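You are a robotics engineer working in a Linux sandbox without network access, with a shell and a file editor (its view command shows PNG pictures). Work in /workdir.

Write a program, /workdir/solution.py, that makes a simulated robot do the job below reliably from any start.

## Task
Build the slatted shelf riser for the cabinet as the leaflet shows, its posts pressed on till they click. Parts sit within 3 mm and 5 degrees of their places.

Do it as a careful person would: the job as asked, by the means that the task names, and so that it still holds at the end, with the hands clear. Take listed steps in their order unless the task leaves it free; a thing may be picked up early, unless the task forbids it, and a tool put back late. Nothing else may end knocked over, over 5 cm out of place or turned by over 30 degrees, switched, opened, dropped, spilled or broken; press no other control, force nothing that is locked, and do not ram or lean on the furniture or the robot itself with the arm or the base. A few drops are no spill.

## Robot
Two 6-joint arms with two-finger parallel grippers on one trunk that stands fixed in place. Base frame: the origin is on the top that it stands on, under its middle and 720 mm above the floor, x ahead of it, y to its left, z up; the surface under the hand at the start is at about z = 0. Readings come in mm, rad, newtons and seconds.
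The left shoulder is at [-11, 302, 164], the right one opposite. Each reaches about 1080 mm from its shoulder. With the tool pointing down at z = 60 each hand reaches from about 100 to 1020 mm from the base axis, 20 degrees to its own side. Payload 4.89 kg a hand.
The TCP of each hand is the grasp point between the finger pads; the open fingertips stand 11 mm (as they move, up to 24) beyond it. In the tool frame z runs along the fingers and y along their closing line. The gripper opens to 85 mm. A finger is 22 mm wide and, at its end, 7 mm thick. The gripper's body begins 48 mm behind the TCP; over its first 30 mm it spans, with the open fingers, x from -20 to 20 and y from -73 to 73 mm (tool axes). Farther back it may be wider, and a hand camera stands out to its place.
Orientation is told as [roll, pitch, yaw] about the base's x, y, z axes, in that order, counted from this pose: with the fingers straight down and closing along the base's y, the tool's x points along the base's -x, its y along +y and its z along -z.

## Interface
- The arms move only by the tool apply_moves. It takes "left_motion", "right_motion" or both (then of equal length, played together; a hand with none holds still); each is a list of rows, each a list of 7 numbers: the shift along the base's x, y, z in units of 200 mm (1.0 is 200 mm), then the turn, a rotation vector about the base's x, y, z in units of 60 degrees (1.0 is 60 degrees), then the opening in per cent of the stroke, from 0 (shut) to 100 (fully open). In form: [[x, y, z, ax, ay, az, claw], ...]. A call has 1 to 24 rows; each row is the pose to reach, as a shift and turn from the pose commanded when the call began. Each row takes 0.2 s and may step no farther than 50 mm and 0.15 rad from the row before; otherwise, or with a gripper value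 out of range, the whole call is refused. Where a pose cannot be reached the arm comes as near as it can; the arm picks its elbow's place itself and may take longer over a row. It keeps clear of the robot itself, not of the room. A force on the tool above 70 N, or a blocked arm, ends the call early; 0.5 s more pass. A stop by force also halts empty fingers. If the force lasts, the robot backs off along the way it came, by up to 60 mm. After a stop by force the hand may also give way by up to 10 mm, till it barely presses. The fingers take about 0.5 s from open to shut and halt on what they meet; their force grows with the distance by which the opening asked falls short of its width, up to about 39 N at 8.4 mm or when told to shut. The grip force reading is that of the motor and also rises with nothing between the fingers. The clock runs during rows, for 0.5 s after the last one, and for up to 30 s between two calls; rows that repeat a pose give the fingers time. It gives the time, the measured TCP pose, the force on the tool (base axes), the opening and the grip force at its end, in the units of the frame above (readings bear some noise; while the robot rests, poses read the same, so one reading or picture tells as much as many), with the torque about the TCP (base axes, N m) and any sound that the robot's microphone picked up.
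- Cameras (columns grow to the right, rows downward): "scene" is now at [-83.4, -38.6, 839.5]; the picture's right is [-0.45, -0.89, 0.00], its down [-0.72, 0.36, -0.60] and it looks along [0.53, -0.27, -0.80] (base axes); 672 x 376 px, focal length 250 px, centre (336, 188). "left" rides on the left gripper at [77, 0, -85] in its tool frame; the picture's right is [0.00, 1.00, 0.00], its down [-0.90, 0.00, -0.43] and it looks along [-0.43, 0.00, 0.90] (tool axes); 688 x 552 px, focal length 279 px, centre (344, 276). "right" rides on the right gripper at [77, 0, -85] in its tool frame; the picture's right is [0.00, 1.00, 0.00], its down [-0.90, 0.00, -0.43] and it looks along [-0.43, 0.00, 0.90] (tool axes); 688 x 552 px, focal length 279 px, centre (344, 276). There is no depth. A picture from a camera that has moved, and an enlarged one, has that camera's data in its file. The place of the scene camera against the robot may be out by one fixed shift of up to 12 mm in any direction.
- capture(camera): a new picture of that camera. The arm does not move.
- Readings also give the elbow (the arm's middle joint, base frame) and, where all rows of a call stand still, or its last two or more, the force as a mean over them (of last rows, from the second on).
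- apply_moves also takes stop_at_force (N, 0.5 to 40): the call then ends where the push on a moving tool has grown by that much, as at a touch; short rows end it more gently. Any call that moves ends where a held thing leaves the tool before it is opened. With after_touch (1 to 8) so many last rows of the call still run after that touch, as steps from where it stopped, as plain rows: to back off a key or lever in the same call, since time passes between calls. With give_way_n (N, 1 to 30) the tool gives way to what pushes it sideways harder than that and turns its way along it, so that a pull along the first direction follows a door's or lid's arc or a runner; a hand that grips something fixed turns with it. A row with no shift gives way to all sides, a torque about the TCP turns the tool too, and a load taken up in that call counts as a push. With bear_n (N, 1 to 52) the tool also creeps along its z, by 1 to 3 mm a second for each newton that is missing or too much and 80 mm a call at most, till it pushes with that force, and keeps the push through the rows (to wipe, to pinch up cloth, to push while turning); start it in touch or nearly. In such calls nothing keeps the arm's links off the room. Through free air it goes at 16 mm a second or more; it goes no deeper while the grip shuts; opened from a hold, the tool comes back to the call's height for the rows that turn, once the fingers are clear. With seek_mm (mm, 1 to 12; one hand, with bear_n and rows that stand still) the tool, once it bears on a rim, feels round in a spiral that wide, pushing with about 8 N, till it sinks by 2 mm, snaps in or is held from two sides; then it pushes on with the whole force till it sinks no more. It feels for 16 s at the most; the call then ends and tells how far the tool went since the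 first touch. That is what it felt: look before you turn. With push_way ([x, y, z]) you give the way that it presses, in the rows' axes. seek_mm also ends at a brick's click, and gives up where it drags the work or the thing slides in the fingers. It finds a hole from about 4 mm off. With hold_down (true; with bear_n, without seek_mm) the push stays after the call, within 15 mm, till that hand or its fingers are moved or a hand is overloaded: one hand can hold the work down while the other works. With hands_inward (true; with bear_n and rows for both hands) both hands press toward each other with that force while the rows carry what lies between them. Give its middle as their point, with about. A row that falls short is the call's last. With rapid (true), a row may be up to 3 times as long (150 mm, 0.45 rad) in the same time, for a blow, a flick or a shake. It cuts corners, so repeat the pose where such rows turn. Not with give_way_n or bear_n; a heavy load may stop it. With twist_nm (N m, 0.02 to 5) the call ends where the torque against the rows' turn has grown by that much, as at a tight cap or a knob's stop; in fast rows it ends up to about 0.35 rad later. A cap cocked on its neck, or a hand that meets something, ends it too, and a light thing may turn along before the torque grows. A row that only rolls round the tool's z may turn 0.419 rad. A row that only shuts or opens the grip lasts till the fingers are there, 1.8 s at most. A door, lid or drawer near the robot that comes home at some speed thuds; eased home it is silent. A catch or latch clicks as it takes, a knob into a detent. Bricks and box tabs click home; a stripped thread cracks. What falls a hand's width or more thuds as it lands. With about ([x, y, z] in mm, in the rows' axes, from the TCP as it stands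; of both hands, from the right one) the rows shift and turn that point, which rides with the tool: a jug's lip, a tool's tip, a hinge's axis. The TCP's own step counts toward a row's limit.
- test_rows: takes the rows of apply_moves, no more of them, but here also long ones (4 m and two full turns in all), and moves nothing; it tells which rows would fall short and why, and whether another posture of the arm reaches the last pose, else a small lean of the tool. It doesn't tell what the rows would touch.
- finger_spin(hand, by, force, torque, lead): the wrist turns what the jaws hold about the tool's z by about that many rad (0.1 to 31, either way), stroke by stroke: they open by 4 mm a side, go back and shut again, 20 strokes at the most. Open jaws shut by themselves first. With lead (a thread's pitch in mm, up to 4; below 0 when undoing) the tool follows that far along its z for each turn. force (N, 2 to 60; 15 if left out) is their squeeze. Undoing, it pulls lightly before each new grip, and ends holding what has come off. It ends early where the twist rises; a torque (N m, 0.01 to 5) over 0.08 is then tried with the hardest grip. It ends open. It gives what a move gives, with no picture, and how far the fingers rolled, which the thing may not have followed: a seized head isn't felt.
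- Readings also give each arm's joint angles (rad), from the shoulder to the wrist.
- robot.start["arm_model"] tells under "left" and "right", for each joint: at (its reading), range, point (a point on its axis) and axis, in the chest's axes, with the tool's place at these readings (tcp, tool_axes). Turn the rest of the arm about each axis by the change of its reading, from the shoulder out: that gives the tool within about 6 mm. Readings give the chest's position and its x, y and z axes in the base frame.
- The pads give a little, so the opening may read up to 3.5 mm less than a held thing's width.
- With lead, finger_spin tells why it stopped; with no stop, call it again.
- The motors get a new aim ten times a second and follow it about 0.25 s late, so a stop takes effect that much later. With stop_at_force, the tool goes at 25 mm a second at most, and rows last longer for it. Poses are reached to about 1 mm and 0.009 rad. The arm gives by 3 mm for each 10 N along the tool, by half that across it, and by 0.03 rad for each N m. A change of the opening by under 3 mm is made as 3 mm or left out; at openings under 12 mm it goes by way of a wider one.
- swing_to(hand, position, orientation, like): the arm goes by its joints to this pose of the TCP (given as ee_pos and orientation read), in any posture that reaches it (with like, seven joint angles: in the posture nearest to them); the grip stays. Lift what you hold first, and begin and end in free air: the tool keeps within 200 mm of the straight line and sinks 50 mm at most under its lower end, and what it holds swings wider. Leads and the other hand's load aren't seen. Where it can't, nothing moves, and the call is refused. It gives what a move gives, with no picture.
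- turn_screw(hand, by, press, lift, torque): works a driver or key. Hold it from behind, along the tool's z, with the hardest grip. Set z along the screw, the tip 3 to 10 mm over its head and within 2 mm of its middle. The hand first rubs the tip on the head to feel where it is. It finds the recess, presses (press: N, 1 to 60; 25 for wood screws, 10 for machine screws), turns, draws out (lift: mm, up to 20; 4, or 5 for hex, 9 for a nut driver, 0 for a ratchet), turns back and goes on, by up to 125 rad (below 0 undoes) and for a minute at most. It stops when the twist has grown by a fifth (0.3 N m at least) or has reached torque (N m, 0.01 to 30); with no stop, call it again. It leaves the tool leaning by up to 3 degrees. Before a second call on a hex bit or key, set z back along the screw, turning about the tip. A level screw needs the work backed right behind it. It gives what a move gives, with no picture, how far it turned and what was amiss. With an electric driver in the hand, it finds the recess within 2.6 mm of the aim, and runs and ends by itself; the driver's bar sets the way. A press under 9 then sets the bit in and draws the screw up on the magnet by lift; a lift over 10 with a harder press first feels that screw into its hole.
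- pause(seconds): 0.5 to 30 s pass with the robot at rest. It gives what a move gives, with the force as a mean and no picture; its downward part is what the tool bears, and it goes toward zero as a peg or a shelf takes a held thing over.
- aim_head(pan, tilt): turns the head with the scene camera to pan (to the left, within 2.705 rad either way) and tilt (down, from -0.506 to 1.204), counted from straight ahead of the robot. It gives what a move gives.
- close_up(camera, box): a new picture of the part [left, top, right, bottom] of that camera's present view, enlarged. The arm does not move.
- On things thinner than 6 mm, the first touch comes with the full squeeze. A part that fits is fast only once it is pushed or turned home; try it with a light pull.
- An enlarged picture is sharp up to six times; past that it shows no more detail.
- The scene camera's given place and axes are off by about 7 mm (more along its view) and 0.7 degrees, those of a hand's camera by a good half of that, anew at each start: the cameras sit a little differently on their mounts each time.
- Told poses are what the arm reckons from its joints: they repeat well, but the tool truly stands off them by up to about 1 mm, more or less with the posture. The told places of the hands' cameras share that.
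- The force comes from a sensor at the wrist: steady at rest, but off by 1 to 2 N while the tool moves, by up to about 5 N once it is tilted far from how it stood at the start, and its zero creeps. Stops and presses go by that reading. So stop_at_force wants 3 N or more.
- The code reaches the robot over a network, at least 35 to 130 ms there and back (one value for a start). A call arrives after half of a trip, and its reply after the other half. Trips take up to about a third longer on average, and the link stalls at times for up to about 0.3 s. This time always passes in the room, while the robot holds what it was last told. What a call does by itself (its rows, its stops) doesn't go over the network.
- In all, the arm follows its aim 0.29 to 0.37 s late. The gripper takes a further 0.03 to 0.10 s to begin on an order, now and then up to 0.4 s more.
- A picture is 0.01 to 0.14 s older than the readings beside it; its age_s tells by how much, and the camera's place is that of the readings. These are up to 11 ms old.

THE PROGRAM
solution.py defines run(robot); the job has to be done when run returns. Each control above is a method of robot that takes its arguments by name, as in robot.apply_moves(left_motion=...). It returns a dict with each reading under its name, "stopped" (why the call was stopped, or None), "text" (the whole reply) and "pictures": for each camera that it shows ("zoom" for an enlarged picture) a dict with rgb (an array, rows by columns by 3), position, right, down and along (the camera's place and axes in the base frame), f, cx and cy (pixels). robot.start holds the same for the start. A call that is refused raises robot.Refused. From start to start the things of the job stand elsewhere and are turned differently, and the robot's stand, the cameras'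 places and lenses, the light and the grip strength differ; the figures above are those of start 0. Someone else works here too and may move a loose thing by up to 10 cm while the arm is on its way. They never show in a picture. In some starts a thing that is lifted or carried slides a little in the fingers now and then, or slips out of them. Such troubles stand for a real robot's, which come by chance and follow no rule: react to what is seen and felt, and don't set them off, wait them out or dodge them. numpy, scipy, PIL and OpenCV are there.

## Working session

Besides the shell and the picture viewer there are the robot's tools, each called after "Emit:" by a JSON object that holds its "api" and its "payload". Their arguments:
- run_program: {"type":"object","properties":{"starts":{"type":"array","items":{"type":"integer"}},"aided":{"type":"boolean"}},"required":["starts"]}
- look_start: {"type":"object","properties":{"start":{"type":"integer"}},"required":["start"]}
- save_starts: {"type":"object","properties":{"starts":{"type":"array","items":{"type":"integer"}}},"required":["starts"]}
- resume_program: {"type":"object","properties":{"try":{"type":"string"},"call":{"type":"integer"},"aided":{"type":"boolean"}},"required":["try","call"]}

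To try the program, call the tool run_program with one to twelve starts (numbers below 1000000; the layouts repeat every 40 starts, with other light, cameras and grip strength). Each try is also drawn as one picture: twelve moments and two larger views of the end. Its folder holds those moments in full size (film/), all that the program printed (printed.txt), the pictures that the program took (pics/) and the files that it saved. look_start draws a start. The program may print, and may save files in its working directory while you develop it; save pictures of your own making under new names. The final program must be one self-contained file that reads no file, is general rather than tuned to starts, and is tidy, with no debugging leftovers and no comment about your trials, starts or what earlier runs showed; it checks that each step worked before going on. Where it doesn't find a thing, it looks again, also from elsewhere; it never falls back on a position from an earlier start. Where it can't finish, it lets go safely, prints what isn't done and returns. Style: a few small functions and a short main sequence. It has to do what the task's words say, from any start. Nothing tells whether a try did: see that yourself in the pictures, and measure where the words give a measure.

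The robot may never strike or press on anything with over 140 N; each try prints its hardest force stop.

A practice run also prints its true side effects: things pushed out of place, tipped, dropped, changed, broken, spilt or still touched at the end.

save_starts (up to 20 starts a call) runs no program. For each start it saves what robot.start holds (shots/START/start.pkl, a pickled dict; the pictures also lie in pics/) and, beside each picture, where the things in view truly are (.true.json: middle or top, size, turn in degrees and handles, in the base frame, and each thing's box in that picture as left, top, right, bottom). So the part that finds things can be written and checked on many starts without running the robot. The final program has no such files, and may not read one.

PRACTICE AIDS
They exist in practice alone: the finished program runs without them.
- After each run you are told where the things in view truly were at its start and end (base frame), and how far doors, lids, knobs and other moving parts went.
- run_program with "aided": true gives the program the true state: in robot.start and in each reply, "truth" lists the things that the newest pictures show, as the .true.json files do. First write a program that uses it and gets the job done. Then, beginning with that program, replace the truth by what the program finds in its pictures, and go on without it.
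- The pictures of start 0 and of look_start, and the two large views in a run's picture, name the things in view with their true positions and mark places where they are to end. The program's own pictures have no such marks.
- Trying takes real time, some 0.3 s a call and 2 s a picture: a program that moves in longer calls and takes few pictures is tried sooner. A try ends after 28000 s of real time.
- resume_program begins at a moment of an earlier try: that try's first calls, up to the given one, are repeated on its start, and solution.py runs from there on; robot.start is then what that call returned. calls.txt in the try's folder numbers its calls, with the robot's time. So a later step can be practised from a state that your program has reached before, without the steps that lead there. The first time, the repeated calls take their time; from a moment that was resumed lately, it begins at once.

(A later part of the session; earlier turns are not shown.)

```bash
cd /workdir; ls; wc -l *.py; cat mk.sh build.py
```

```text
__pycache__
arm.py
build.py
dbg.py
dev.py
exp1.py
exp2.py
find.py
geo.py
job.py
lib0.py
meas1.py
meas2.py
meas3.py
meas4.py
mk.sh
mont.py
parts.py
pics
plan.py
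runs
shots
solution.py
start0
t_find.py
tools_sum.py
truth.py
vis.py
    99 arm.py
    10 build.py
    32 dbg.py
    21 dev.py
    60 exp1.py
    16 exp2.py
    90 find.py
    58 geo.py
   353 job.py
    27 lib0.py
    13 meas1.py
    21 meas2.py
    52 meas3.py
    18 meas4.py
    10 mont.py
    92 parts.py
   107 plan.py
  1029 solution.py
    27 t_find.py
    12 tools_sum.py
     7 truth.py
   207 vis.py
  2361 total
cd /workdir; python3 build.py geo.py vis.py find.py parts.py dev.py arm.py plan.py job.py $@ && python3 -m py_compile solution.py
import sys,re
final='--final' in sys.argv
files=[a for a in sys.argv[1:] if not a.startswith('--')]
out=[]
for f in files:
    s=open(f).read()
    s=re.sub(r'^from (geo|vis|find|parts|arm|plan|job|dev|dbg) import \*\n','',s,flags=re.M)
    if final: s=''.join(l for l in s.splitlines(True) if not l.rstrip().endswith('#dev'))
    out.append(s.strip('\n'))
open('solution.py','w').write('\n\n\n'.join(out)+'\n')
```

```bash
cd /workdir; cat geo.py vis.py find.py
```

```text
import functools
import itertools

import cv2
import numpy as np
from scipy import ndimage
from scipy.spatial.transform import Rotation

# ---------------------------------------------------------------- poses (mm, degrees)


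def pose(xyz=(0, 0, 0), yaw=0.0, pitch=0.0, roll=0.0):
    T = np.eye(4)
    T[:3, :3] = Rotation.from_euler("ZYX", [yaw, pitch, roll], degrees=True).as_matrix()
    T[:3, 3] = xyz
    return T


def from_twist(t):
    T = np.eye(4)
    T[:3, :3] = Rotation.from_rotvec(t[3:], degrees=True).as_matrix()
    T[:3, 3] = t[:3]
    return T


def to_twist(T):
    return np.r_[T[:3, 3], Rotation.from_matrix(T[:3, :3]).as_rotvec(degrees=True)]


def apply(T, points):
    return np.asarray(points, float) @ T[:3, :3].T + T[:3, 3]


def shifted(T, offset):
    return pose(offset) @ T


def raised(T, by):
    return shifted(T, (0, 0, by))


def between(A, B, share):
    T = from_twist(share * to_twist(B @ inv(A))) @ A
    T[:3, 3] = A[:3, 3] + share * (B[:3, 3] - A[:3, 3])
    return T


def heading(v):
    return np.degrees(np.arctan2(v[1], v[0]))


def wrap(angle, period=360):
    return (angle + period / 2) % period - period / 2


inv, norm = np.linalg.inv, np.linalg.norm
SIGNS = np.array(list(itertools.product((-1, 1), repeat=3)), float)
DOWN = np.diag([-1.0, 1.0, -1.0, 1.0])
from geo import *

# ---------------------------------------------------------------- shapes

METAL, BLACK, PIN, HAND = 1, 2, 3, 4


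class Shape:
    """Boxes (middle, size, material) and round holes (middle, radius), with points along their edges."""

    def __init__(self, boxes, holes=()):
        self.boxes = boxes
        self.mid = np.array([b[0] for b in boxes], float)
        self.half = np.array([b[1] for b in boxes], float) / 2
        self.material = np.array([b[2] for b in boxes])
        self.corners = self.mid[:, None] + SIGNS * self.half[:, None]
        marks = []
        for corners in self.corners:
            for a, b in itertools.combinations(range(8), 2):
                span = corners[b] - corners[a]
                if a ^ b in (1, 2, 4) and norm(span) > 4:
                    n = int(np.clip(norm(span) / 3.5, 2, 24))
                    marks += [(corners[a] + span * (k + 1) / (n + 1), span / norm(span), 0) for k in range(n)]
        for middle, radius in holes:
            for a in np.radians(np.arange(0, 360, 22.5)):
                marks.append((middle + radius * np.array([np.cos(a), np.sin(a), 0]), (-np.sin(a), np.cos(a), 0), 1))
        self.points, self.tangents, self.on_hole = (np.array(column) for column in zip(*marks))


class Thing:
    def __init__(self, shape, T):
        self.shape, self.T = shape, T

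    @property
    def place(self):
        return self.T[:3, 3]

    def distances(self, points):
        """Signed distance of each point from the nearest box."""
        out = abs(apply(inv(self.T), points)[:, None] - self.shape.mid) - self.shape.half
        return (norm(np.maximum(out, 0), axis=2) + np.minimum(out.max(2), 0)).min(1)


def cast(origin, rays, things):
    """First hit of each ray: how far along it, on which material, and the normal of that face."""
    depth, material, normal = np.full(len(rays), np.inf), np.zeros(len(rays), int), np.zeros((len(rays), 3))
    index = np.arange(len(rays))
    for thing in things:
        s, R = thing.shape, thing.T[:3, :3]
        slope = 1 / (rays @ R + 1e-12)[:, None]
        middle, spread = (s.mid - (origin - thing.T[:3, 3]) @ R) * slope, s.half * abs(slope)
        enter = (middle - spread).max(2)
        enter[(enter > (middle + spread).min(2)) | (enter < 0)] = np.inf
        box = enter.argmin(1)
        hit = enter[index, box] < depth
        depth[hit], material[hit] = enter[index, box][hit], s.material[box[hit]]
        normal[hit] = R.T[(middle - spread)[index, box].argmax(1)[hit]]
    return depth, material, normal


# ---------------------------------------------------------------- pictures

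MOUNT = np.array([[0, -0.9028, -0.4301, 77], [1, 0, 0, 0], [0, -0.4301, 0.9028, -84.2], [0, 0, 0, 1]])


def tip_reach(gap):
    """How far the fingertips stand beyond the TCP at this opening."""
    return float(np.interp(gap, [0, 20, 40, 60, 85], [24, 23.5, 22, 18.5, 11]))


@functools.cache
def hand_shape(gap):
    """Palm, body, camera with its bracket, plug, and the links of both fingers."""
    boxes = [((0, 0, -66), (38, 64, 36)), ((0, 0, -150), (76, 76, 140)), ((88, 0, -104), (30, 30, 32)),
             ((55, 0, -110), (40, 16, 8)), ((-46, 0, -97), (22, 26, 38))]
    tip = tip_reach(gap)
    for side in (-1, 1):
        boxes += [((0, side * (gap / 2 + 4), tip - 19), (23, 8, 38)), ((0, side * (gap / 2 + 9), tip - 27), (16, 10, 30)),
                  ((0, side * (gap / 2 + 16), tip - 47), (30, 32, 20)), ((0, side * (gap * 0.4 + 26), tip - 65), (38, 46, 22))]
    return Shape([(middle, size, HAND) for middle, size in boxes])


class View:
    """One picture of the right hand's camera. mount_error is the calibration that all views share."""
    mount_error = np.eye(4)

    def __init__(self, picture, gap):
        self.f, self.centre = picture["f"], np.array([picture["cx"], picture["cy"]])
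        self.rgb = cv2.GaussianBlur(picture["rgb"].astype(np.float32), (0, 0), 0.7)
        self.size = np.array(self.rgb.shape[1::-1])
        self.told = np.eye(4)
        self.told[:3] = np.array([picture[k] for k in ("right", "down", "along", "position")]).T
        self.told = from_twist(to_twist(self.told))
        self.tool = from_twist(to_twist(self.told @ inv(MOUNT)))
        self.hand, self.classes = Thing(hand_shape(round(gap)), self.tool), None
        self.gap = gap  #dev

    @property
    def T(self):
        return self.told @ View.mount_error

    def project(self, points):
        local = apply(inv(self.T), points)
        depth = np.maximum(local[..., 2], 1e-3)
        return self.centre - 0.5 + self.f * local[..., :2] / depth[..., None], depth

    def rays(self, pixels):
        return np.c_[(pixels + 0.5 - self.centre) / self.f, np.ones(len(pixels))] @ self.T[:3, :3].T

    def inside(self, pixels, margin=0):
        return ((pixels.T >= margin) & (pixels.T <= self.size[:, None] - 1 - margin)).all(0)


def sample(image, pixels):
    flat = pixels.reshape(len(pixels), -1, 2).astype(np.float32)
    values = cv2.remap(image, flat, None, cv2.INTER_LINEAR, borderMode=cv2.BORDER_REPLICATE)
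    return values.reshape(pixels.shape[:-1] + image.shape[2:])


# ---------------------------------------------------------------- fitting a shape to the edges in pictures


def expected_edges(view, thing, others):
    """The thing's edge points that this view should show, and on which side of each it is darker (0: unknown)."""
    s = thing.shape
    pixel, depth, normal = edge_normals(view, thing.T, s.points, s.tangents)
    keep = np.flatnonzero(view.inside(pixel, 3) & (depth > 20))
    pixel, depth, step = pixel[keep], depth[keep], normal[keep] * (0.3 * view.f / depth[keep])[:, None]
    scene = [thing, view.hand, *others]
    (d0, m0, n0), (d1, m1, n1) = (cast(view.T[:3, 3], view.rays(pixel + k * step), scene) for k in (-1, 1))
    visible = (np.minimum(d0, d1) > depth - 2.5) & (np.minimum(d0, d1) < depth + 2.5) & (m0 != HAND) & (m1 != HAND)
    crease = (m0 == METAL) & ((abs((n0 * n1).sum(1)) < 0.9) | (np.maximum(d0, d1) > depth + 5))
    hole = s.on_hole[keep] == 1
    facing = np.sign((view.T[:3, 3] - thing.T[:3, 3]) @ thing.T[:3, 2])
    lighter = np.where(hole, facing, (m0 == BLACK) * 1.0 - (m1 == BLACK))
    chosen = visible & ((m0 != m1) | crease | hole)
    return keep[chosen], lighter[chosen]


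def edge_normals(view, T, points, tangents):
    pixel, depth = view.project(apply(T, points))
    run = view.project(apply(T, points + 0.1 * tangents))[0] - pixel
    return pixel, depth, np.c_[-run[:, 1], run[:, 0]] / (norm(run, axis=1)[:, None] + 1e-9)


def match_edges(view, thing, chosen, lighter, reach):
    """Looks up to reach mm across each expected edge for the real one; gives those found, their normals and pixels."""
    points = thing.shape.points[chosen]
    pixel, depth, normal = edge_normals(view, thing.T, points, thing.shape.tangents[chosen])
    scale = view.f / depth
    step = np.maximum(reach * scale / 10, 0.5)
    across = np.arange(-12, 13)[None, :, None, None] * (step[:, None] * normal)[:, None, None]
    length = np.where(thing.shape.on_hole[chosen] == 1, 0.15, 0.5) * scale
    along = np.arange(-2, 3)[None, None, :, None] * (length[:, None] * normal[:, ::-1] * (1, -1))[:, None, None]
    profile = sample(view.rgb, pixel[:, None, None] + across + along).mean(2)
    change = profile[:, 2:] - profile[:, :-2]
    slope = norm(change, axis=2) * (change.sum(2) * lighter[:, None] >= 0)
    peak = (slope[:, 1:-1] >= slope[:, :-2]) & (slope[:, 1:-1] > slope[:, 2:])
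    contrast = slope[:, 1:-1] / (profile[:, 2:-2].mean(2) + 40)
    merit = peak * (contrast > 0.05) * np.sqrt(contrast) * np.exp(-np.linspace(-1, 1, 21) ** 2)
    best, row = merit.argmax(1), np.arange(len(points))
    a, b, c = (slope[row, best + k] for k in range(3))
    offset = (best - 10 + 0.5 * (a - c) / np.minimum(a - 2 * b + c, -1e-6)) * step
    found = merit[row, best] > 0
    return chosen[found], normal[found], (pixel + offset[:, None] * normal)[found]


def edge_equations(view, T, points, normal, target):
    """Distances (mm) from the projected points to their edges, their slopes by thing and by camera, pixel sizes."""
    relative = inv(view.T) @ T
    local = apply(relative, points)
    pixel, depth = view.project(apply(T, points))
    miss = ((pixel - target) * normal).sum(1) * depth / view.f
    grad = np.c_[normal, -(normal * local[:, :2]).sum(1) / depth]
    own = grad @ relative[:3, :3]
    slopes = np.c_[own, np.radians(np.cross(points, own)), -grad, -np.radians(np.cross(local, grad))]
    return miss, slopes, depth / view.f


def fit(thing, views, spread, others=(), reaches=(6, 3, 1.5, 1), pivot=np.eye(4), calibrate=False):
    """Moves the thing, within about spread (three mm and three degree values in the pivot's axes), till its edges
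    lie on those in the views. Gives the share of its edges that were found there, lengthwise or crosswise, whichever is less."""
    start, points, n = thing.T @ pivot, apply(inv(pivot), thing.shape.points), 12 if calibrate else 6
    prior = 1 / np.r_[spread, 4, 4, 4, 0.4, 0.4, 0.4][:n] ** 2
    for reach in reaches:
        edges = [(view, *expected_edges(view, thing, others)) for view in views]
        edges = [e for e in edges if len(e[1])]
        if not edges:
            return 0.0
        for _ in range(2):
            matches = [(view, *match_edges(view, thing, chosen, lighter, reach)) for view, chosen, lighter in edges]
            for _ in range(3):
                rows = [edge_equations(view, thing.T @ pivot, points[found], *rest) for view, found, *rest in matches]
                miss, slopes, size = map(np.concatenate, zip(*rows))
                noise = np.hypot(0.2 * reach, 0.5 * size)
                weight = 0.3 / noise ** 2 / (1 + (miss / noise) ** 2)
                state = np.r_[to_twist(inv(start) @ thing.T @ pivot), to_twist(View.mount_error)][:n]
                J = slopes[:, :n]
                step = -np.linalg.solve((J.T * weight) @ J + np.diag(prior), (J.T * weight) @ miss + prior * state)
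                thing.T = thing.T @ pivot @ from_twist(step[:6]) @ inv(pivot)
                if calibrate:
                    View.mount_error = View.mount_error @ from_twist(step[6:])
    expected = np.concatenate([e[1] for e in edges])
    met = np.concatenate([m[1] for m in matches])[abs(miss) < np.hypot(0.5, 0.8 * size)]
    lengthwise = abs(thing.shape.tangents[:, 0]) > 0.99
    thing.shares = [(int(group[met].sum()), int(group[expected].sum())) for group in (lengthwise, ~lengthwise)]  #dev
    return float(min((group[met].sum() + 2) / (group[expected].sum() + 3) for group in (lengthwise, ~lengthwise)))
from vis import *

# ---------------------------------------------------------------- finding things on the bench

AREA, CELL = np.array([[-60, -1150], [700, 350]]), 2.0
WHITE, DARK, GREEN, BLUE = 1, 2, 3, 4


def colour_classes(view):
    """Per pixel: how surely it is bright metal, black plastic, the green bench top, a blue tray."""
    if view.classes is None:
        r, g, b = np.log(view.rgb + 8).transpose(2, 0, 1)
        greenness, blueness, light = g - (r + b) / 2, (b - r) / 2, view.rgb.mean(2)
        plain = soft((0.2 - abs(blueness)) / 0.06)
        green = plain * soft((greenness - 0.095) / 0.03)
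        bench = light[green > 0.9]
        light = light / (np.percentile(bench, 70) if bench.size > 2000 else 150)
        white = (plain - green) * soft((light - 0.85) / 0.2)
        dark = plain * soft((0.11 - greenness) / 0.04) * soft((0.58 - light) / 0.15)
        view.classes = np.dstack([white, dark, green, soft((blueness - 0.2) / 0.06)]).astype(np.float32)
    return view.classes


def soft(x):
    return np.clip(x + 0.5, 0, 1)


def uncovered(view, things):
    """Which pixels neither the hand nor one of these things covers."""
    mask = np.ones(view.rgb.shape[:2], np.uint8)
    for thing in (view.hand, *things):
        pixels, depth = view.project(apply(thing.T, thing.shape.corners))
        for outline in np.clip(pixels, -3000, 3000)[(depth.min(1) > 5) & (thing.shape.material > 0)]:
            cv2.fillConvexPoly(mask, cv2.convexHull(outline.astype(np.int32)), 0)
    return cv2.erode(mask, np.ones((3, 3), np.uint8))


def top_views(views, height, known=()):
    """The colour classes of each view laid onto the level plane at this height, and where each view sees it."""
    xs, ys = (np.arange(low, high, CELL) for low, high in AREA.T)
    grid = np.dstack([*np.meshgrid(xs, ys), np.full((len(ys), len(xs)), height)])
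    layers, seen = [], []
    for view in views:
        pixels = np.clip(view.project(grid)[0], -9, 9999).astype(np.float32)
        seen.append(cv2.remap(uncovered(view, known), pixels, None, cv2.INTER_NEAREST))
        layers.append(cv2.remap(colour_classes(view), pixels, None, cv2.INTER_LINEAR) * seen[-1][..., None])
    return np.array(layers), np.array(seen, np.float32)


def match_pattern(views, pattern, count, known=()):
    """The best level poses of a pattern: its height, the turn after which it repeats, and its patches
    (x, y, length, width, colour class; a negative class means any other colour)."""
    height, period, patches = pattern
    layers, seen = top_views(views, height, known)
    plan = layers.sum(0) / np.maximum(seen.sum(0), 1.5)[..., None]
    outline = cv2.convexHull(cv2.findNonZero(seen.sum(0)))[:, 0]
    best, best_yaw = np.zeros(plan.shape[:2], np.float32), np.zeros(plan.shape[:2])
    for yaw in np.arange(0, period, 3.0):
        turn = pose(yaw=-yaw)[:2, :2]
        low, high = (outline @ turn.T).min(0), (outline @ turn.T).max(0)
        M, size = np.c_[turn, -low], tuple((high - low).astype(int) + 1)
        turned, score = cv2.split(cv2.warpAffine(plan, M, size)), 1.0
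        for x, y, length, width, colour in patches:
            mean = cv2.blur(turned[abs(colour) - 1], (int(length / CELL) | 1, int(width / CELL) | 1))
            mean = cv2.warpAffine(mean, np.c_[np.eye(2), [-x / CELL, -y / CELL]], size, flags=cv2.INTER_NEAREST)
            score = score * (mean if colour > 0 else 1 - mean)
        score = cv2.warpAffine(score, M, plan.shape[1::-1], flags=cv2.WARP_INVERSE_MAP | cv2.INTER_LINEAR)
        best_yaw[score > best] = yaw
        best = np.maximum(best, score)
    found = []
    while len(found) < count and best.max() > 0.03:
        row, column = np.unravel_index(best.argmax(), best.shape)
        found.append(pose([*(AREA[0] + CELL * np.array([column, row])), height], best_yaw[row, column]))
        SCORES.append(best.max())  #dev
        cv2.circle(best, (int(column), int(row)), int(max(18, 0.6 * max(p[1] for p in patches)) / CELL), 0, -1)
    return found


SCORES = []  #dev
def blackness(thing, views, others):
    """How many of the thing's black pieces look black, less those that don't."""
    black = thing.shape.material == BLACK
    points = apply(thing.T, (thing.shape.corners[black] + thing.shape.mid[black, None]).reshape(-1, 3) / 2)
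    total = 0.0
    for view in views:
        pixels = view.project(points)[0]
        shown = view.inside(pixels) & (cast(view.T[:3, 3], view.rays(pixels), [thing, view.hand, *others])[1] == BLACK)
        if shown.any():
            total += (2 * sample(colour_classes(view), pixels[shown])[:, DARK - 1] - 1).sum() / 8
    return total / len(views)
```

```bash
cd /workdir; cat parts.py dev.py arm.py
```

```text
from find import *

# ---------------------------------------------------------------- the parts

HALF_LONG, HALF_SHORT, PINS = 110.5, 85.5, (-80, -40, 0, 40, 80)
CORNERS = [(a * HALF_LONG, b * HALF_SHORT) for a in (-1, 1) for b in (-1, 1)]
ENDS = (-1, 1)

FRAME = Shape([((0, b * HALF_SHORT, 9.5), (202, 18.7, 14), METAL) for b in ENDS]
              + [((a * HALF_LONG, 0, 9.5), (18.7, 152, 14), METAL) for a in ENDS] + [((0, 0, 11.5), (202, 152, 2), 0)]
              + [((x, y, z), size, BLACK) for x, y in CORNERS
                 for z, size in ((9.5, (19, 19, 14)), (25, (14.2, 14.2, 17)), (35.25, (11, 11, 3.5)))])
FRAME_PATTERN = (18, 180, [(0, b * HALF_SHORT, 180, 10, WHITE) for b in ENDS] + [(a * HALF_LONG, 0, 10, 130, WHITE) for a in ENDS]
                 + [(x, y, 14, 14, -WHITE) for x, y in CORNERS] + [(0, b * 104, 180, 6, -WHITE) for b in ENDS])
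TRAY = Shape([((0, b * 128, 6), (300, 4, 12), PIN) for b in ENDS] + [((a * 148, 0, 6), (4, 260, 12), PIN) for a in ENDS])
TRAY_PATTERN = (12, 180, [(0, b * y, 260, 6, colour) for b in ENDS for y, colour in ((124, BLUE), (136, -BLUE))]
                + [(a * x, 0, 6, 220, colour) for a in ENDS for x, colour in ((144, BLUE), (156, -BLUE))])


class Kind(Shape):
    """A sort of part.
    looks: patterns that show it from above, each with the poses that it may have under that pattern.
    holds: where fingers may take it: a point, and how far their tips reach past that.
    sides: the turns of the hand about it. twins: the turns of it that make no difference.
    ends: its points that must meet their mates. stroke: how far it goes down from where they meet."""

    def __init__(self, name, width, boxes, looks, holds, sides, twins, ends, stroke, holes=()):
        super().__init__(boxes, holes)
        self.name, self.width, self.looks, self.holds = name, width, looks, holds
        self.sides, self.twins, self.ends, self.stroke = sides, twins, np.array(ends), stroke


QUARTERS, HALVES = [pose(yaw=a) for a in (0, 90, 180, 270)], [pose(yaw=a) for a in (0, 180)]
ROLLS = [pose(roll=a) for a in (0, 90, -90)]


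def bar_pattern(height, length, colour):
    return (height, 180, [(a * length / 4, 0, length / 2 - 10, 10, WHITE) for a in ENDS] * 2
            + [(a * (length / 2 + 9), 0, 10, 14, colour) for a in ENDS] + [(0, b * 23, length, 6, -WHITE) for b in ENDS])


CAP = [(0, 0, 14, 14, DARK)] * 2 + [(a * 18, 0, 8, 14, -DARK) for a in ENDS] + [(0, b * 18, 14, 8, -DARK) for b in ENDS]
POST = Kind("post", 19, [((0, 0, -1.75), (18.7, 18.7, 96.5), METAL), ((0, 0, 48.25), (18.9, 18.9, 3.5), BLACK)],
            looks=[((z, 1, CAP), [pose((0, 0, -50), a) for a in (0, 30, 60)]) for z in (104, 125)]
            + [(bar_pattern(z, 100, -WHITE), [pose((0, 0, -9.5), pitch=a) for a in (90, -90)]) for z in (22, 40)],
            holds=[((0, 0, 40), 23.5), ((0, 0, 25), 8)], sides=QUARTERS, twins=QUARTERS, ends=[(0, 0, -50)], stroke=20.5)
RAIL = Kind("rail", 19, [((0, 0, 0), (152, 18.7, 18.7), METAL)] + [((x, 0, 13.8), (5, 5, 9), PIN) for x in PINS]
            + [((b * HALF_SHORT, 0, z), size, BLACK) for b in ENDS for z, size in ((0, (18.9, 18.7, 18.7)), (-16.5, (8, 8, 14)))],
            looks=[(bar_pattern(z, 152, DARK), [raised(roll, -9.5) for roll in ROLLS]) for z in (32, 55, 135)],
            holds=[((x, 0, 0), depth) for depth in (8, 2) for x in (20, -20, 60, -60)],
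            sides=[roll @ half for roll in ROLLS for half in HALVES], twins=HALVES,
            ends=[(b * HALF_SHORT, 0, -24) for b in ENDS], stroke=15)
SLAT = Kind("slat", 22, [((0, 0, 0), (240, 22, 10), METAL)], holes=[(np.array([a * HALF_LONG, 0, 5]), 3.5) for a in ENDS],
            looks=[(bar_pattern(z, 240, -WHITE), [pose((0, 0, -5))]) for z in (24, 45, 150)],
            holds=[((x, 0, 0), depth) for depth in (9, 3.5) for x in (15, -15, 45, -45)],
            sides=HALVES, twins=HALVES, ends=[(a * HALF_LONG, 0, -5) for a in ENDS], stroke=9)

KINDS = (POST, SLAT, RAIL)
SEATS = ([Thing(POST, pose((x, y, 66.5))) for x, y in CORNERS] + [Thing(RAIL, pose((a * HALF_LONG, 0, 126), 90)) for a in ENDS]
         + [Thing(SLAT, pose((0, y, 140.5))) for y in PINS])


def frame_with(seats):
    return Shape(FRAME.boxes + [(apply(seat.T, middle), abs(seat.T[:3, :3]) @ size, material)
                                for seat in seats for middle, size, material in seat.shape.boxes])


LOOSE, LEVEL = (6, 6, 6, 12, 12, 12), (8, 8, 0.3, 0.03, 0.03, 5)


def recognise(kind, guesses, views, others):
    """The part that the views show near one of the guessed poses, or None."""
    best, found = 0.0, None
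    for T in guesses:
        part = Thing(kind, T)
        share, black = fit(part, views, LOOSE, others, (8, 5, 3, 1.5, 1)), blackness(part, views, others)
        plausible = apply(part.T, kind.corners)[..., 2].min() > -6 and (kind is SLAT or black > 0.1)
        part.note = (round(share, 2), round(float(black), 1))  #dev
        if plausible and share > 0.4 and share + 0.3 * black > best:
            best, found = share + 0.3 * black, part
    return found


def search(kind, count, views, known):
    """Up to count parts of this kind that are not among the known things."""
    found = []
    for pattern, offsets in kind.looks:
        for T in match_pattern(views, pattern, count - len(found) + 2, known + found) if len(found) < count else ():
            part = len(found) < count and recognise(kind, [T @ offset for offset in offsets], views, known + found)
            if part and all(thing.distances([part.place])[0] > 3 for thing in known + found):
                found.append(part)
    return found
import pickle, json, re, time
T00 = time.time()
cv2.setNumThreads(1)
np.set_printoptions(precision=2, suppress=True, linewidth=200)
LOG = open("log.txt", "w")
def log(*a):
    print(re.sub(r"(?<=\S) +", " ", " ".join(map(str, a))).replace("[ ", "[").replace(" ]", "]"), file=LOG, flush=True)
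def brief(T):
    return np.r_[T[:3, 3], Rotation.from_matrix(T[:3, :3]).as_euler("ZYX", degrees=True)]
def log_move(arm, poses, options):
    r = arm.reply
    extra = {k: v for k, v in r.items() if not k.startswith(("left_", "right_", "chest", "head", "text", "pictures", "time_s", "truth", "right joints", "left joints")) and v}
    T = poses[-1]
    extra = {k[:30]: str(v)[:110] for k, v in extra.items() if not k.startswith("stopped in")}
    if "changed by as much" in str(extra.get("stopped")): extra["stopped"] = "touch"
    log(f"  {arm.side[0]} t={r['time_s']}/{time.time()-T00:.0f} to", brief(T @ DOWN).round(1), "e", np.r_[arm.T[:3, 3] - T[:3, 3], to_twist(arm.T @ inv(T))[3:]].round(1), "F", arm.force, "gap", arm.gap, options or "", extra or "")
def record(tag, things, views):
    RECORDS.append(dict(tag=tag, things=[(getattr(t.shape, "name", len(t.shape.boxes)), t.T.copy()) for t in things], cal=View.mount_error.copy(),
                        views=[(v.told[:3, 3].copy(), v.f, v.gap) for v in views]))
    pickle.dump(RECORDS, open("records.pkl", "wb"))
RECORDS = []
from parts import *

# ---------------------------------------------------------------- moving an arm

TRAVEL_HEIGHT = 245
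IMAGE, FOCAL = np.array([688, 552]), 279


class Failed(Exception):
    """A step did not work."""


class Arm:
    def __init__(self, robot, side):
        self.robot, self.side, self.opening, self.bias, self.clicks = robot, side, 85.0, np.zeros(3), 0
        self.base = np.array([*robot.start["arm_model"][side]["point"][0][:2], 0])
        self.read(robot.start)

    def read(self, reply):
        get = lambda name: np.array(reply[f"{self.side}_{name}"])
        self.T = pose(get("ee_pos") + self.bias, *np.degrees(get("orientation"))[::-1]) @ DOWN
        self.gap, self.force = float(get("finger_gap")), get("contact_force")
        self.clicks += any(word in str(reply.get("heard")) for word in ("snap", "click"))
        self.reply = reply  #dev

    def radius(self, point):
        return norm((point - self.base)[..., :2], axis=-1)

    def motion(self, origin, poses):
        turns = [to_twist(T @ inv(origin))[3:] / 60 for T in poses]
        rows = [[*(T[:3, 3] - origin[:3, 3]) / 200, *turn, self.opening / 0.85] for T, turn in zip(poses, turns)]
        return {f"{self.side}_motion": np.round(rows, 6).tolist()}

    def move(self, *poses, step=44, **options):
        """Goes through the poses, step mm a row at most. False if something stopped it."""
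        path = [self.T]
        for T in poses:
            start = path[-1]
            n = int(max(norm(T[:3, 3] - start[:3, 3]) / step, norm(to_twist(T @ inv(start))[3:]) / 7.4)) + 1
            path += [between(start, T, (k + 1) / n) for k in range(n)]
        path += [path[-1]] * (1 + (step > 20))
        for k in range(0, len(path) - 1, 24):
            reply = self.robot.apply_moves(**self.motion(path[k], path[k + 1:k + 25]), **options)
            self.read(reply)
            if reply["stopped"]:
                break
        log_move(self, poses, options)  #dev
        return not reply["stopped"]

    def go(self, *poses, **options):
        if not self.move(*poses, **options) or norm(self.T[:3, 3] - poses[-1][:3, 3]) > 12:
            raise Failed("the hand did not get where it was sent")

    def set_fingers(self, opening):
        self.opening = opening
        self.move(self.T)

    def route(self, start, goal):
        """Up, round the arm's base without unwinding the wrist the wrong way, and down."""
        ends = []
        for T in (start, goal):
            bearing = heading(T[:3, 3] - self.base)
            turn = to_twist(inv(pose(yaw=bearing - 25) @ DOWN) @ T)[3:]
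            ends.append(np.r_[bearing, self.radius(T[:3, 3]), max(T[2, 3], TRAVEL_HEIGHT), turn])
        count = 2 + int(max(abs(ends[1][0] - ends[0][0]) / 20, norm(ends[1][3:] - ends[0][3:]) / 45))
        return [pose(self.base, bearing) @ pose((r, 0, z), -25) @ DOWN @ from_twist(np.r_[0, 0, 0, turn])
                for bearing, r, z, *turn in np.linspace(*ends, count)] + [goal]

    def travel(self, goal):
        self.go(*self.route(self.T, goal))

    def reaches(self, poses):
        try:
            return "short" not in self.robot.test_rows(**self.motion(self.T, poses))["text"]
        except self.robot.Refused:
            log("REFUSED", __import__("sys").exc_info()[1])  #dev
            return False

    def housings(self, T):
        """Middles of the two wrist housings, the forearm's end and the shoulder housing when the tool is at T."""
        wrist = apply(T, (0, 0, -242))
        pan = heading(wrist - self.base) - np.degrees(np.arcsin(127 / max(self.radius(wrist), 127)))
        side = pose(yaw=pan)[:3, 1]
        link = np.cross(T[:3, 2], side)
        upper = wrist - 100 * link / (norm(link) + 1e-9)
        return np.array([wrist, upper, upper - 127 * side, self.base + 165 * side + (0, 0, 163)])

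    def look(self, at=None, zoom=1):
        if at is None:
            picture = self.robot.capture(camera=self.side)["pictures"][self.side]
        else:
            local = apply(inv(self.T @ MOUNT @ View.mount_error), at)
            size = (IMAGE / zoom).astype(int)
            corner = np.clip(IMAGE / 2 + FOCAL * local[:2] / local[2] - size / 2, 0, IMAGE - size).astype(int)
            picture = self.robot.close_up(camera=self.side, box=[*corner.tolist(), *(corner + size).tolist()])["pictures"]["zoom"]
        view = View(picture, self.gap)
        self.bias += 0.3 * (view.tool[:3, 3] - self.T[:3, 3])
        self.T = view.tool
        return view
```

```bash
cd /workdir; cat plan.py
```

```text
from arm import *

# ---------------------------------------------------------------- planning grips

BACK_OFF = pose((0, 0, -55))


def clearance(arm, T, gap, things):
    """The least distance from the hand and the arm's housings to the bench and the things, with the tool at T."""
    hand, housings = Thing(hand_shape(round(gap)), T), arm.housings(T)
    points = apply(T, hand.shape.points)
    room = min(points[:, 2].min() + 4, housings[:, 2].min() - 55)
    for thing in things:
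        room = min(room, thing.distances(housings).min() - 55)
        if thing.distances([apply(T, (0, 0, -80))])[0] < 150:
            room = min(room, thing.distances(points).min(), hand.distances(apply(thing.T, thing.shape.points)).min())
    return room


def grips(kind):
    """Each way to hold a part: how awkward it is, the tool's pose on the part, and the opening to come with."""
    for (rank, (point, depth)), side, tilt, play in itertools.product(
            enumerate(kind.holds), kind.sides, (0, 15, -15, 30, -30, 45, -45), (15, 7)):
        back = tip_reach(kind.width) - (depth - 11 * abs(np.sin(np.radians(tilt)))) / np.cos(np.radians(tilt))
        grip = pose(point) @ side @ DOWN @ pose(pitch=tilt) @ pose((0, 0, -back))
        yield rank // 2 + abs(tilt) / 10 + (play < 15), grip, kind.width + play


def plan_transfer(arm, part, seat, things, failed_picks):
    """The handiest grip, opening and pose of the seated part that are free and in reach at both ends."""
    kind, options = part.shape, []
    for (cost, grip, opening), twin in itertools.product(grips(kind), kind.twins):
        pick, put = part.T @ grip, seat @ twin @ grip
        if pick[2, 2] < -0.6 and put[2, 2] < 0.1 and min(arm.radius(arm.housings(T)[0]) for T in (pick, put)) > 185:
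            cost += 0.5 * pick[0, 0] + 0.7 * put[0, 0] + 4 * pick[2, 2] - 0.3 * (grip[:3, 0] @ grip[:3, 3] < 0)
            cost += 3 * sum(norm(pick[:3, 3] - T[:3, 3]) < 5 and pick[:3, 2] @ T[:3, 2] > 0.99 for T in failed_picks)
            options.append((cost, grip, opening, seat @ twin))
    options.sort(key=lambda option: option[0])
    for margin in (3, 0.5, -2):
        for option in list(options):
            _, grip, opening, target = option
            pick, put = part.T @ grip, target @ grip
            checks = ((pick, opening, [part]), (put, kind.width + 8, []), (pick @ BACK_OFF, opening, []), (put @ BACK_OFF, opening, []))
            if all(clearance(arm, T, gap, things + more) >= margin for T, gap, more in checks):
                path = arm.route(arm.T, pick @ BACK_OFF) + [pick] + arm.route(pick, raised(put, -5)) + [put @ BACK_OFF]
                if arm.reaches(path):
                    log("plan", kind.name, margin, round(_, 1), "grip", brief(grip @ DOWN).round(), opening, "pick", brief(pick @ DOWN).round(), "put", brief(put @ DOWN).round())  #dev
                    return grip, opening, target
                options = [other for other in options if other[1] is not grip or other[3] is not target]
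    log("NO PLAN", kind.name, brief(part.T))  #dev
    return None


# ---------------------------------------------------------------- planning room for the work


def free_space(views, frame):
    """A function that gives the distance from points on the bench to the nearest thing other than the frame."""
    cells = lambda points: (points[..., :2] - AREA[0]) / CELL
    free = (top_views(views, 0)[0][..., GREEN - 1] > 0.6).any(0).astype(np.uint8)
    cv2.fillConvexPoly(free, cv2.convexHull(cells(apply(frame.T, SIGNS * (126, 101, 0))).round().astype(np.int32)), 1)
    free = cv2.morphologyEx(free, cv2.MORPH_CLOSE, np.ones((7, 7), np.uint8))
    distance = CELL * (ndimage.distance_transform_edt(free) - ndimage.distance_transform_edt(1 - free))
    cv2.imwrite("free.png", np.clip(distance * 4 + 100, 0, 255).astype(np.uint8)[::-1])  #dev
    return lambda points: ndimage.map_coordinates(distance, np.moveaxis(cells(points), -1, 0)[::-1], order=1)


def leaflet_beyond(frame, free):
    """The leaflet's stand, as a slab that leans back from the first thing beyond the frame."""
    ahead = frame.place + np.outer(np.arange(100, 340), (1, 0, 0))
    front = ahead[np.argmax(np.r_[free(ahead[:-1]) < 0, True])]
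    across = np.outer(np.arange(0, 400), (0, 1, 0))
    right, left = (np.argmax(np.r_[free(front + (25, 0, 0) + side * across) > 0, True]) for side in ENDS)
    return Thing(Shape([((40, (left - right) / 2, 141), (80, left + right + 20, 282), PIN)]), pose((*front[:2], 0), pitch=20))


def next_slide(arm, frame, free):
    """The next pose on the frame's way to where the arm has room to build on it; None once it is there."""
    turns, xs, ys = np.arange(-110, 111, 5.0), np.arange(-60, 161, 4.0), np.arange(-80, 81, 4.0)
    shifts = np.dstack([*np.meshgrid(xs, ys, indexing="ij"), np.zeros((len(xs), len(ys)))])
    outline = np.array([(x, y, 0) for x in np.linspace(-120, 120, 7) for y in np.linspace(-95, 95, 5) if abs(x) == 120 or abs(y) == 95])
    least = lambda measure, points: np.array([measure(apply(frame.T @ pose(yaw=turn), points)[:, None, None] + shifts).min(0) for turn in turns])
    margin, radius = least(free, outline), least(arm.radius, [(x, y, 0) for x, y in CORNERS + [(0, b * 100) for b in ENDS]])
    here = tuple(np.argmin(abs(axis)) for axis in (turns, xs, ys))
    regions = ndimage.label(margin >= min(margin[here], -6))[0]
    effort = 0.04 * norm(shifts, axis=2) + 0.3 * abs(turns)[:, None, None]
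    merit = np.where(regions == regions[here], np.minimum(radius, 235) + 1.5 * np.minimum(margin, 10) - effort, -np.inf)
    goal = np.unravel_index(merit.argmax(), merit.shape)
    log("slide: radius", radius[here].round(), "margin", margin[here].round(), "->", radius[goal].round(), margin[goal].round(), turns[goal[0]], shifts[goal[1:]])  #dev
    if merit[goal] < merit[here] + 5:
        return None
    if abs(turns[goal[0]]) > 30:
        turn = here[0] + 5 * int(np.sign(turns[goal[0]]))
        merit = np.minimum(margin[turn], 10) - 0.03 * norm(shifts, axis=2)
        goal = (turn, *np.unravel_index(merit.argmax(), merit.shape))
    return shifted(frame.T @ pose(yaw=turns[goal[0]]), shifts[goal[1:]])


def plan_slide(arm, frame, goal, things):
    """The tool's poses when it leads the frame to the goal by the spigot that has farthest to go."""
    way = lambda grip: [between(frame.T, goal, share) @ grip for share in np.linspace(0, 1, 5)]
    ways = [way(pose((x, y, 43)) @ turn @ DOWN) for x, y in CORNERS for turn in QUARTERS]
    ways.sort(key=lambda w: 10 * w[2][0, 0] - norm(w[-1][:3, 3] - w[0][:3, 3]) - 0.1 * arm.radius(w[-1][:3, 3]))
    for poses in ways:
        if min(clearance(arm, T, 32, things) for T in poses) > 3 and arm.reaches(arm.route(arm.T, poses[0]) + poses):
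            return poses
    raise Failed("no free spigot to slide the frame by")
```

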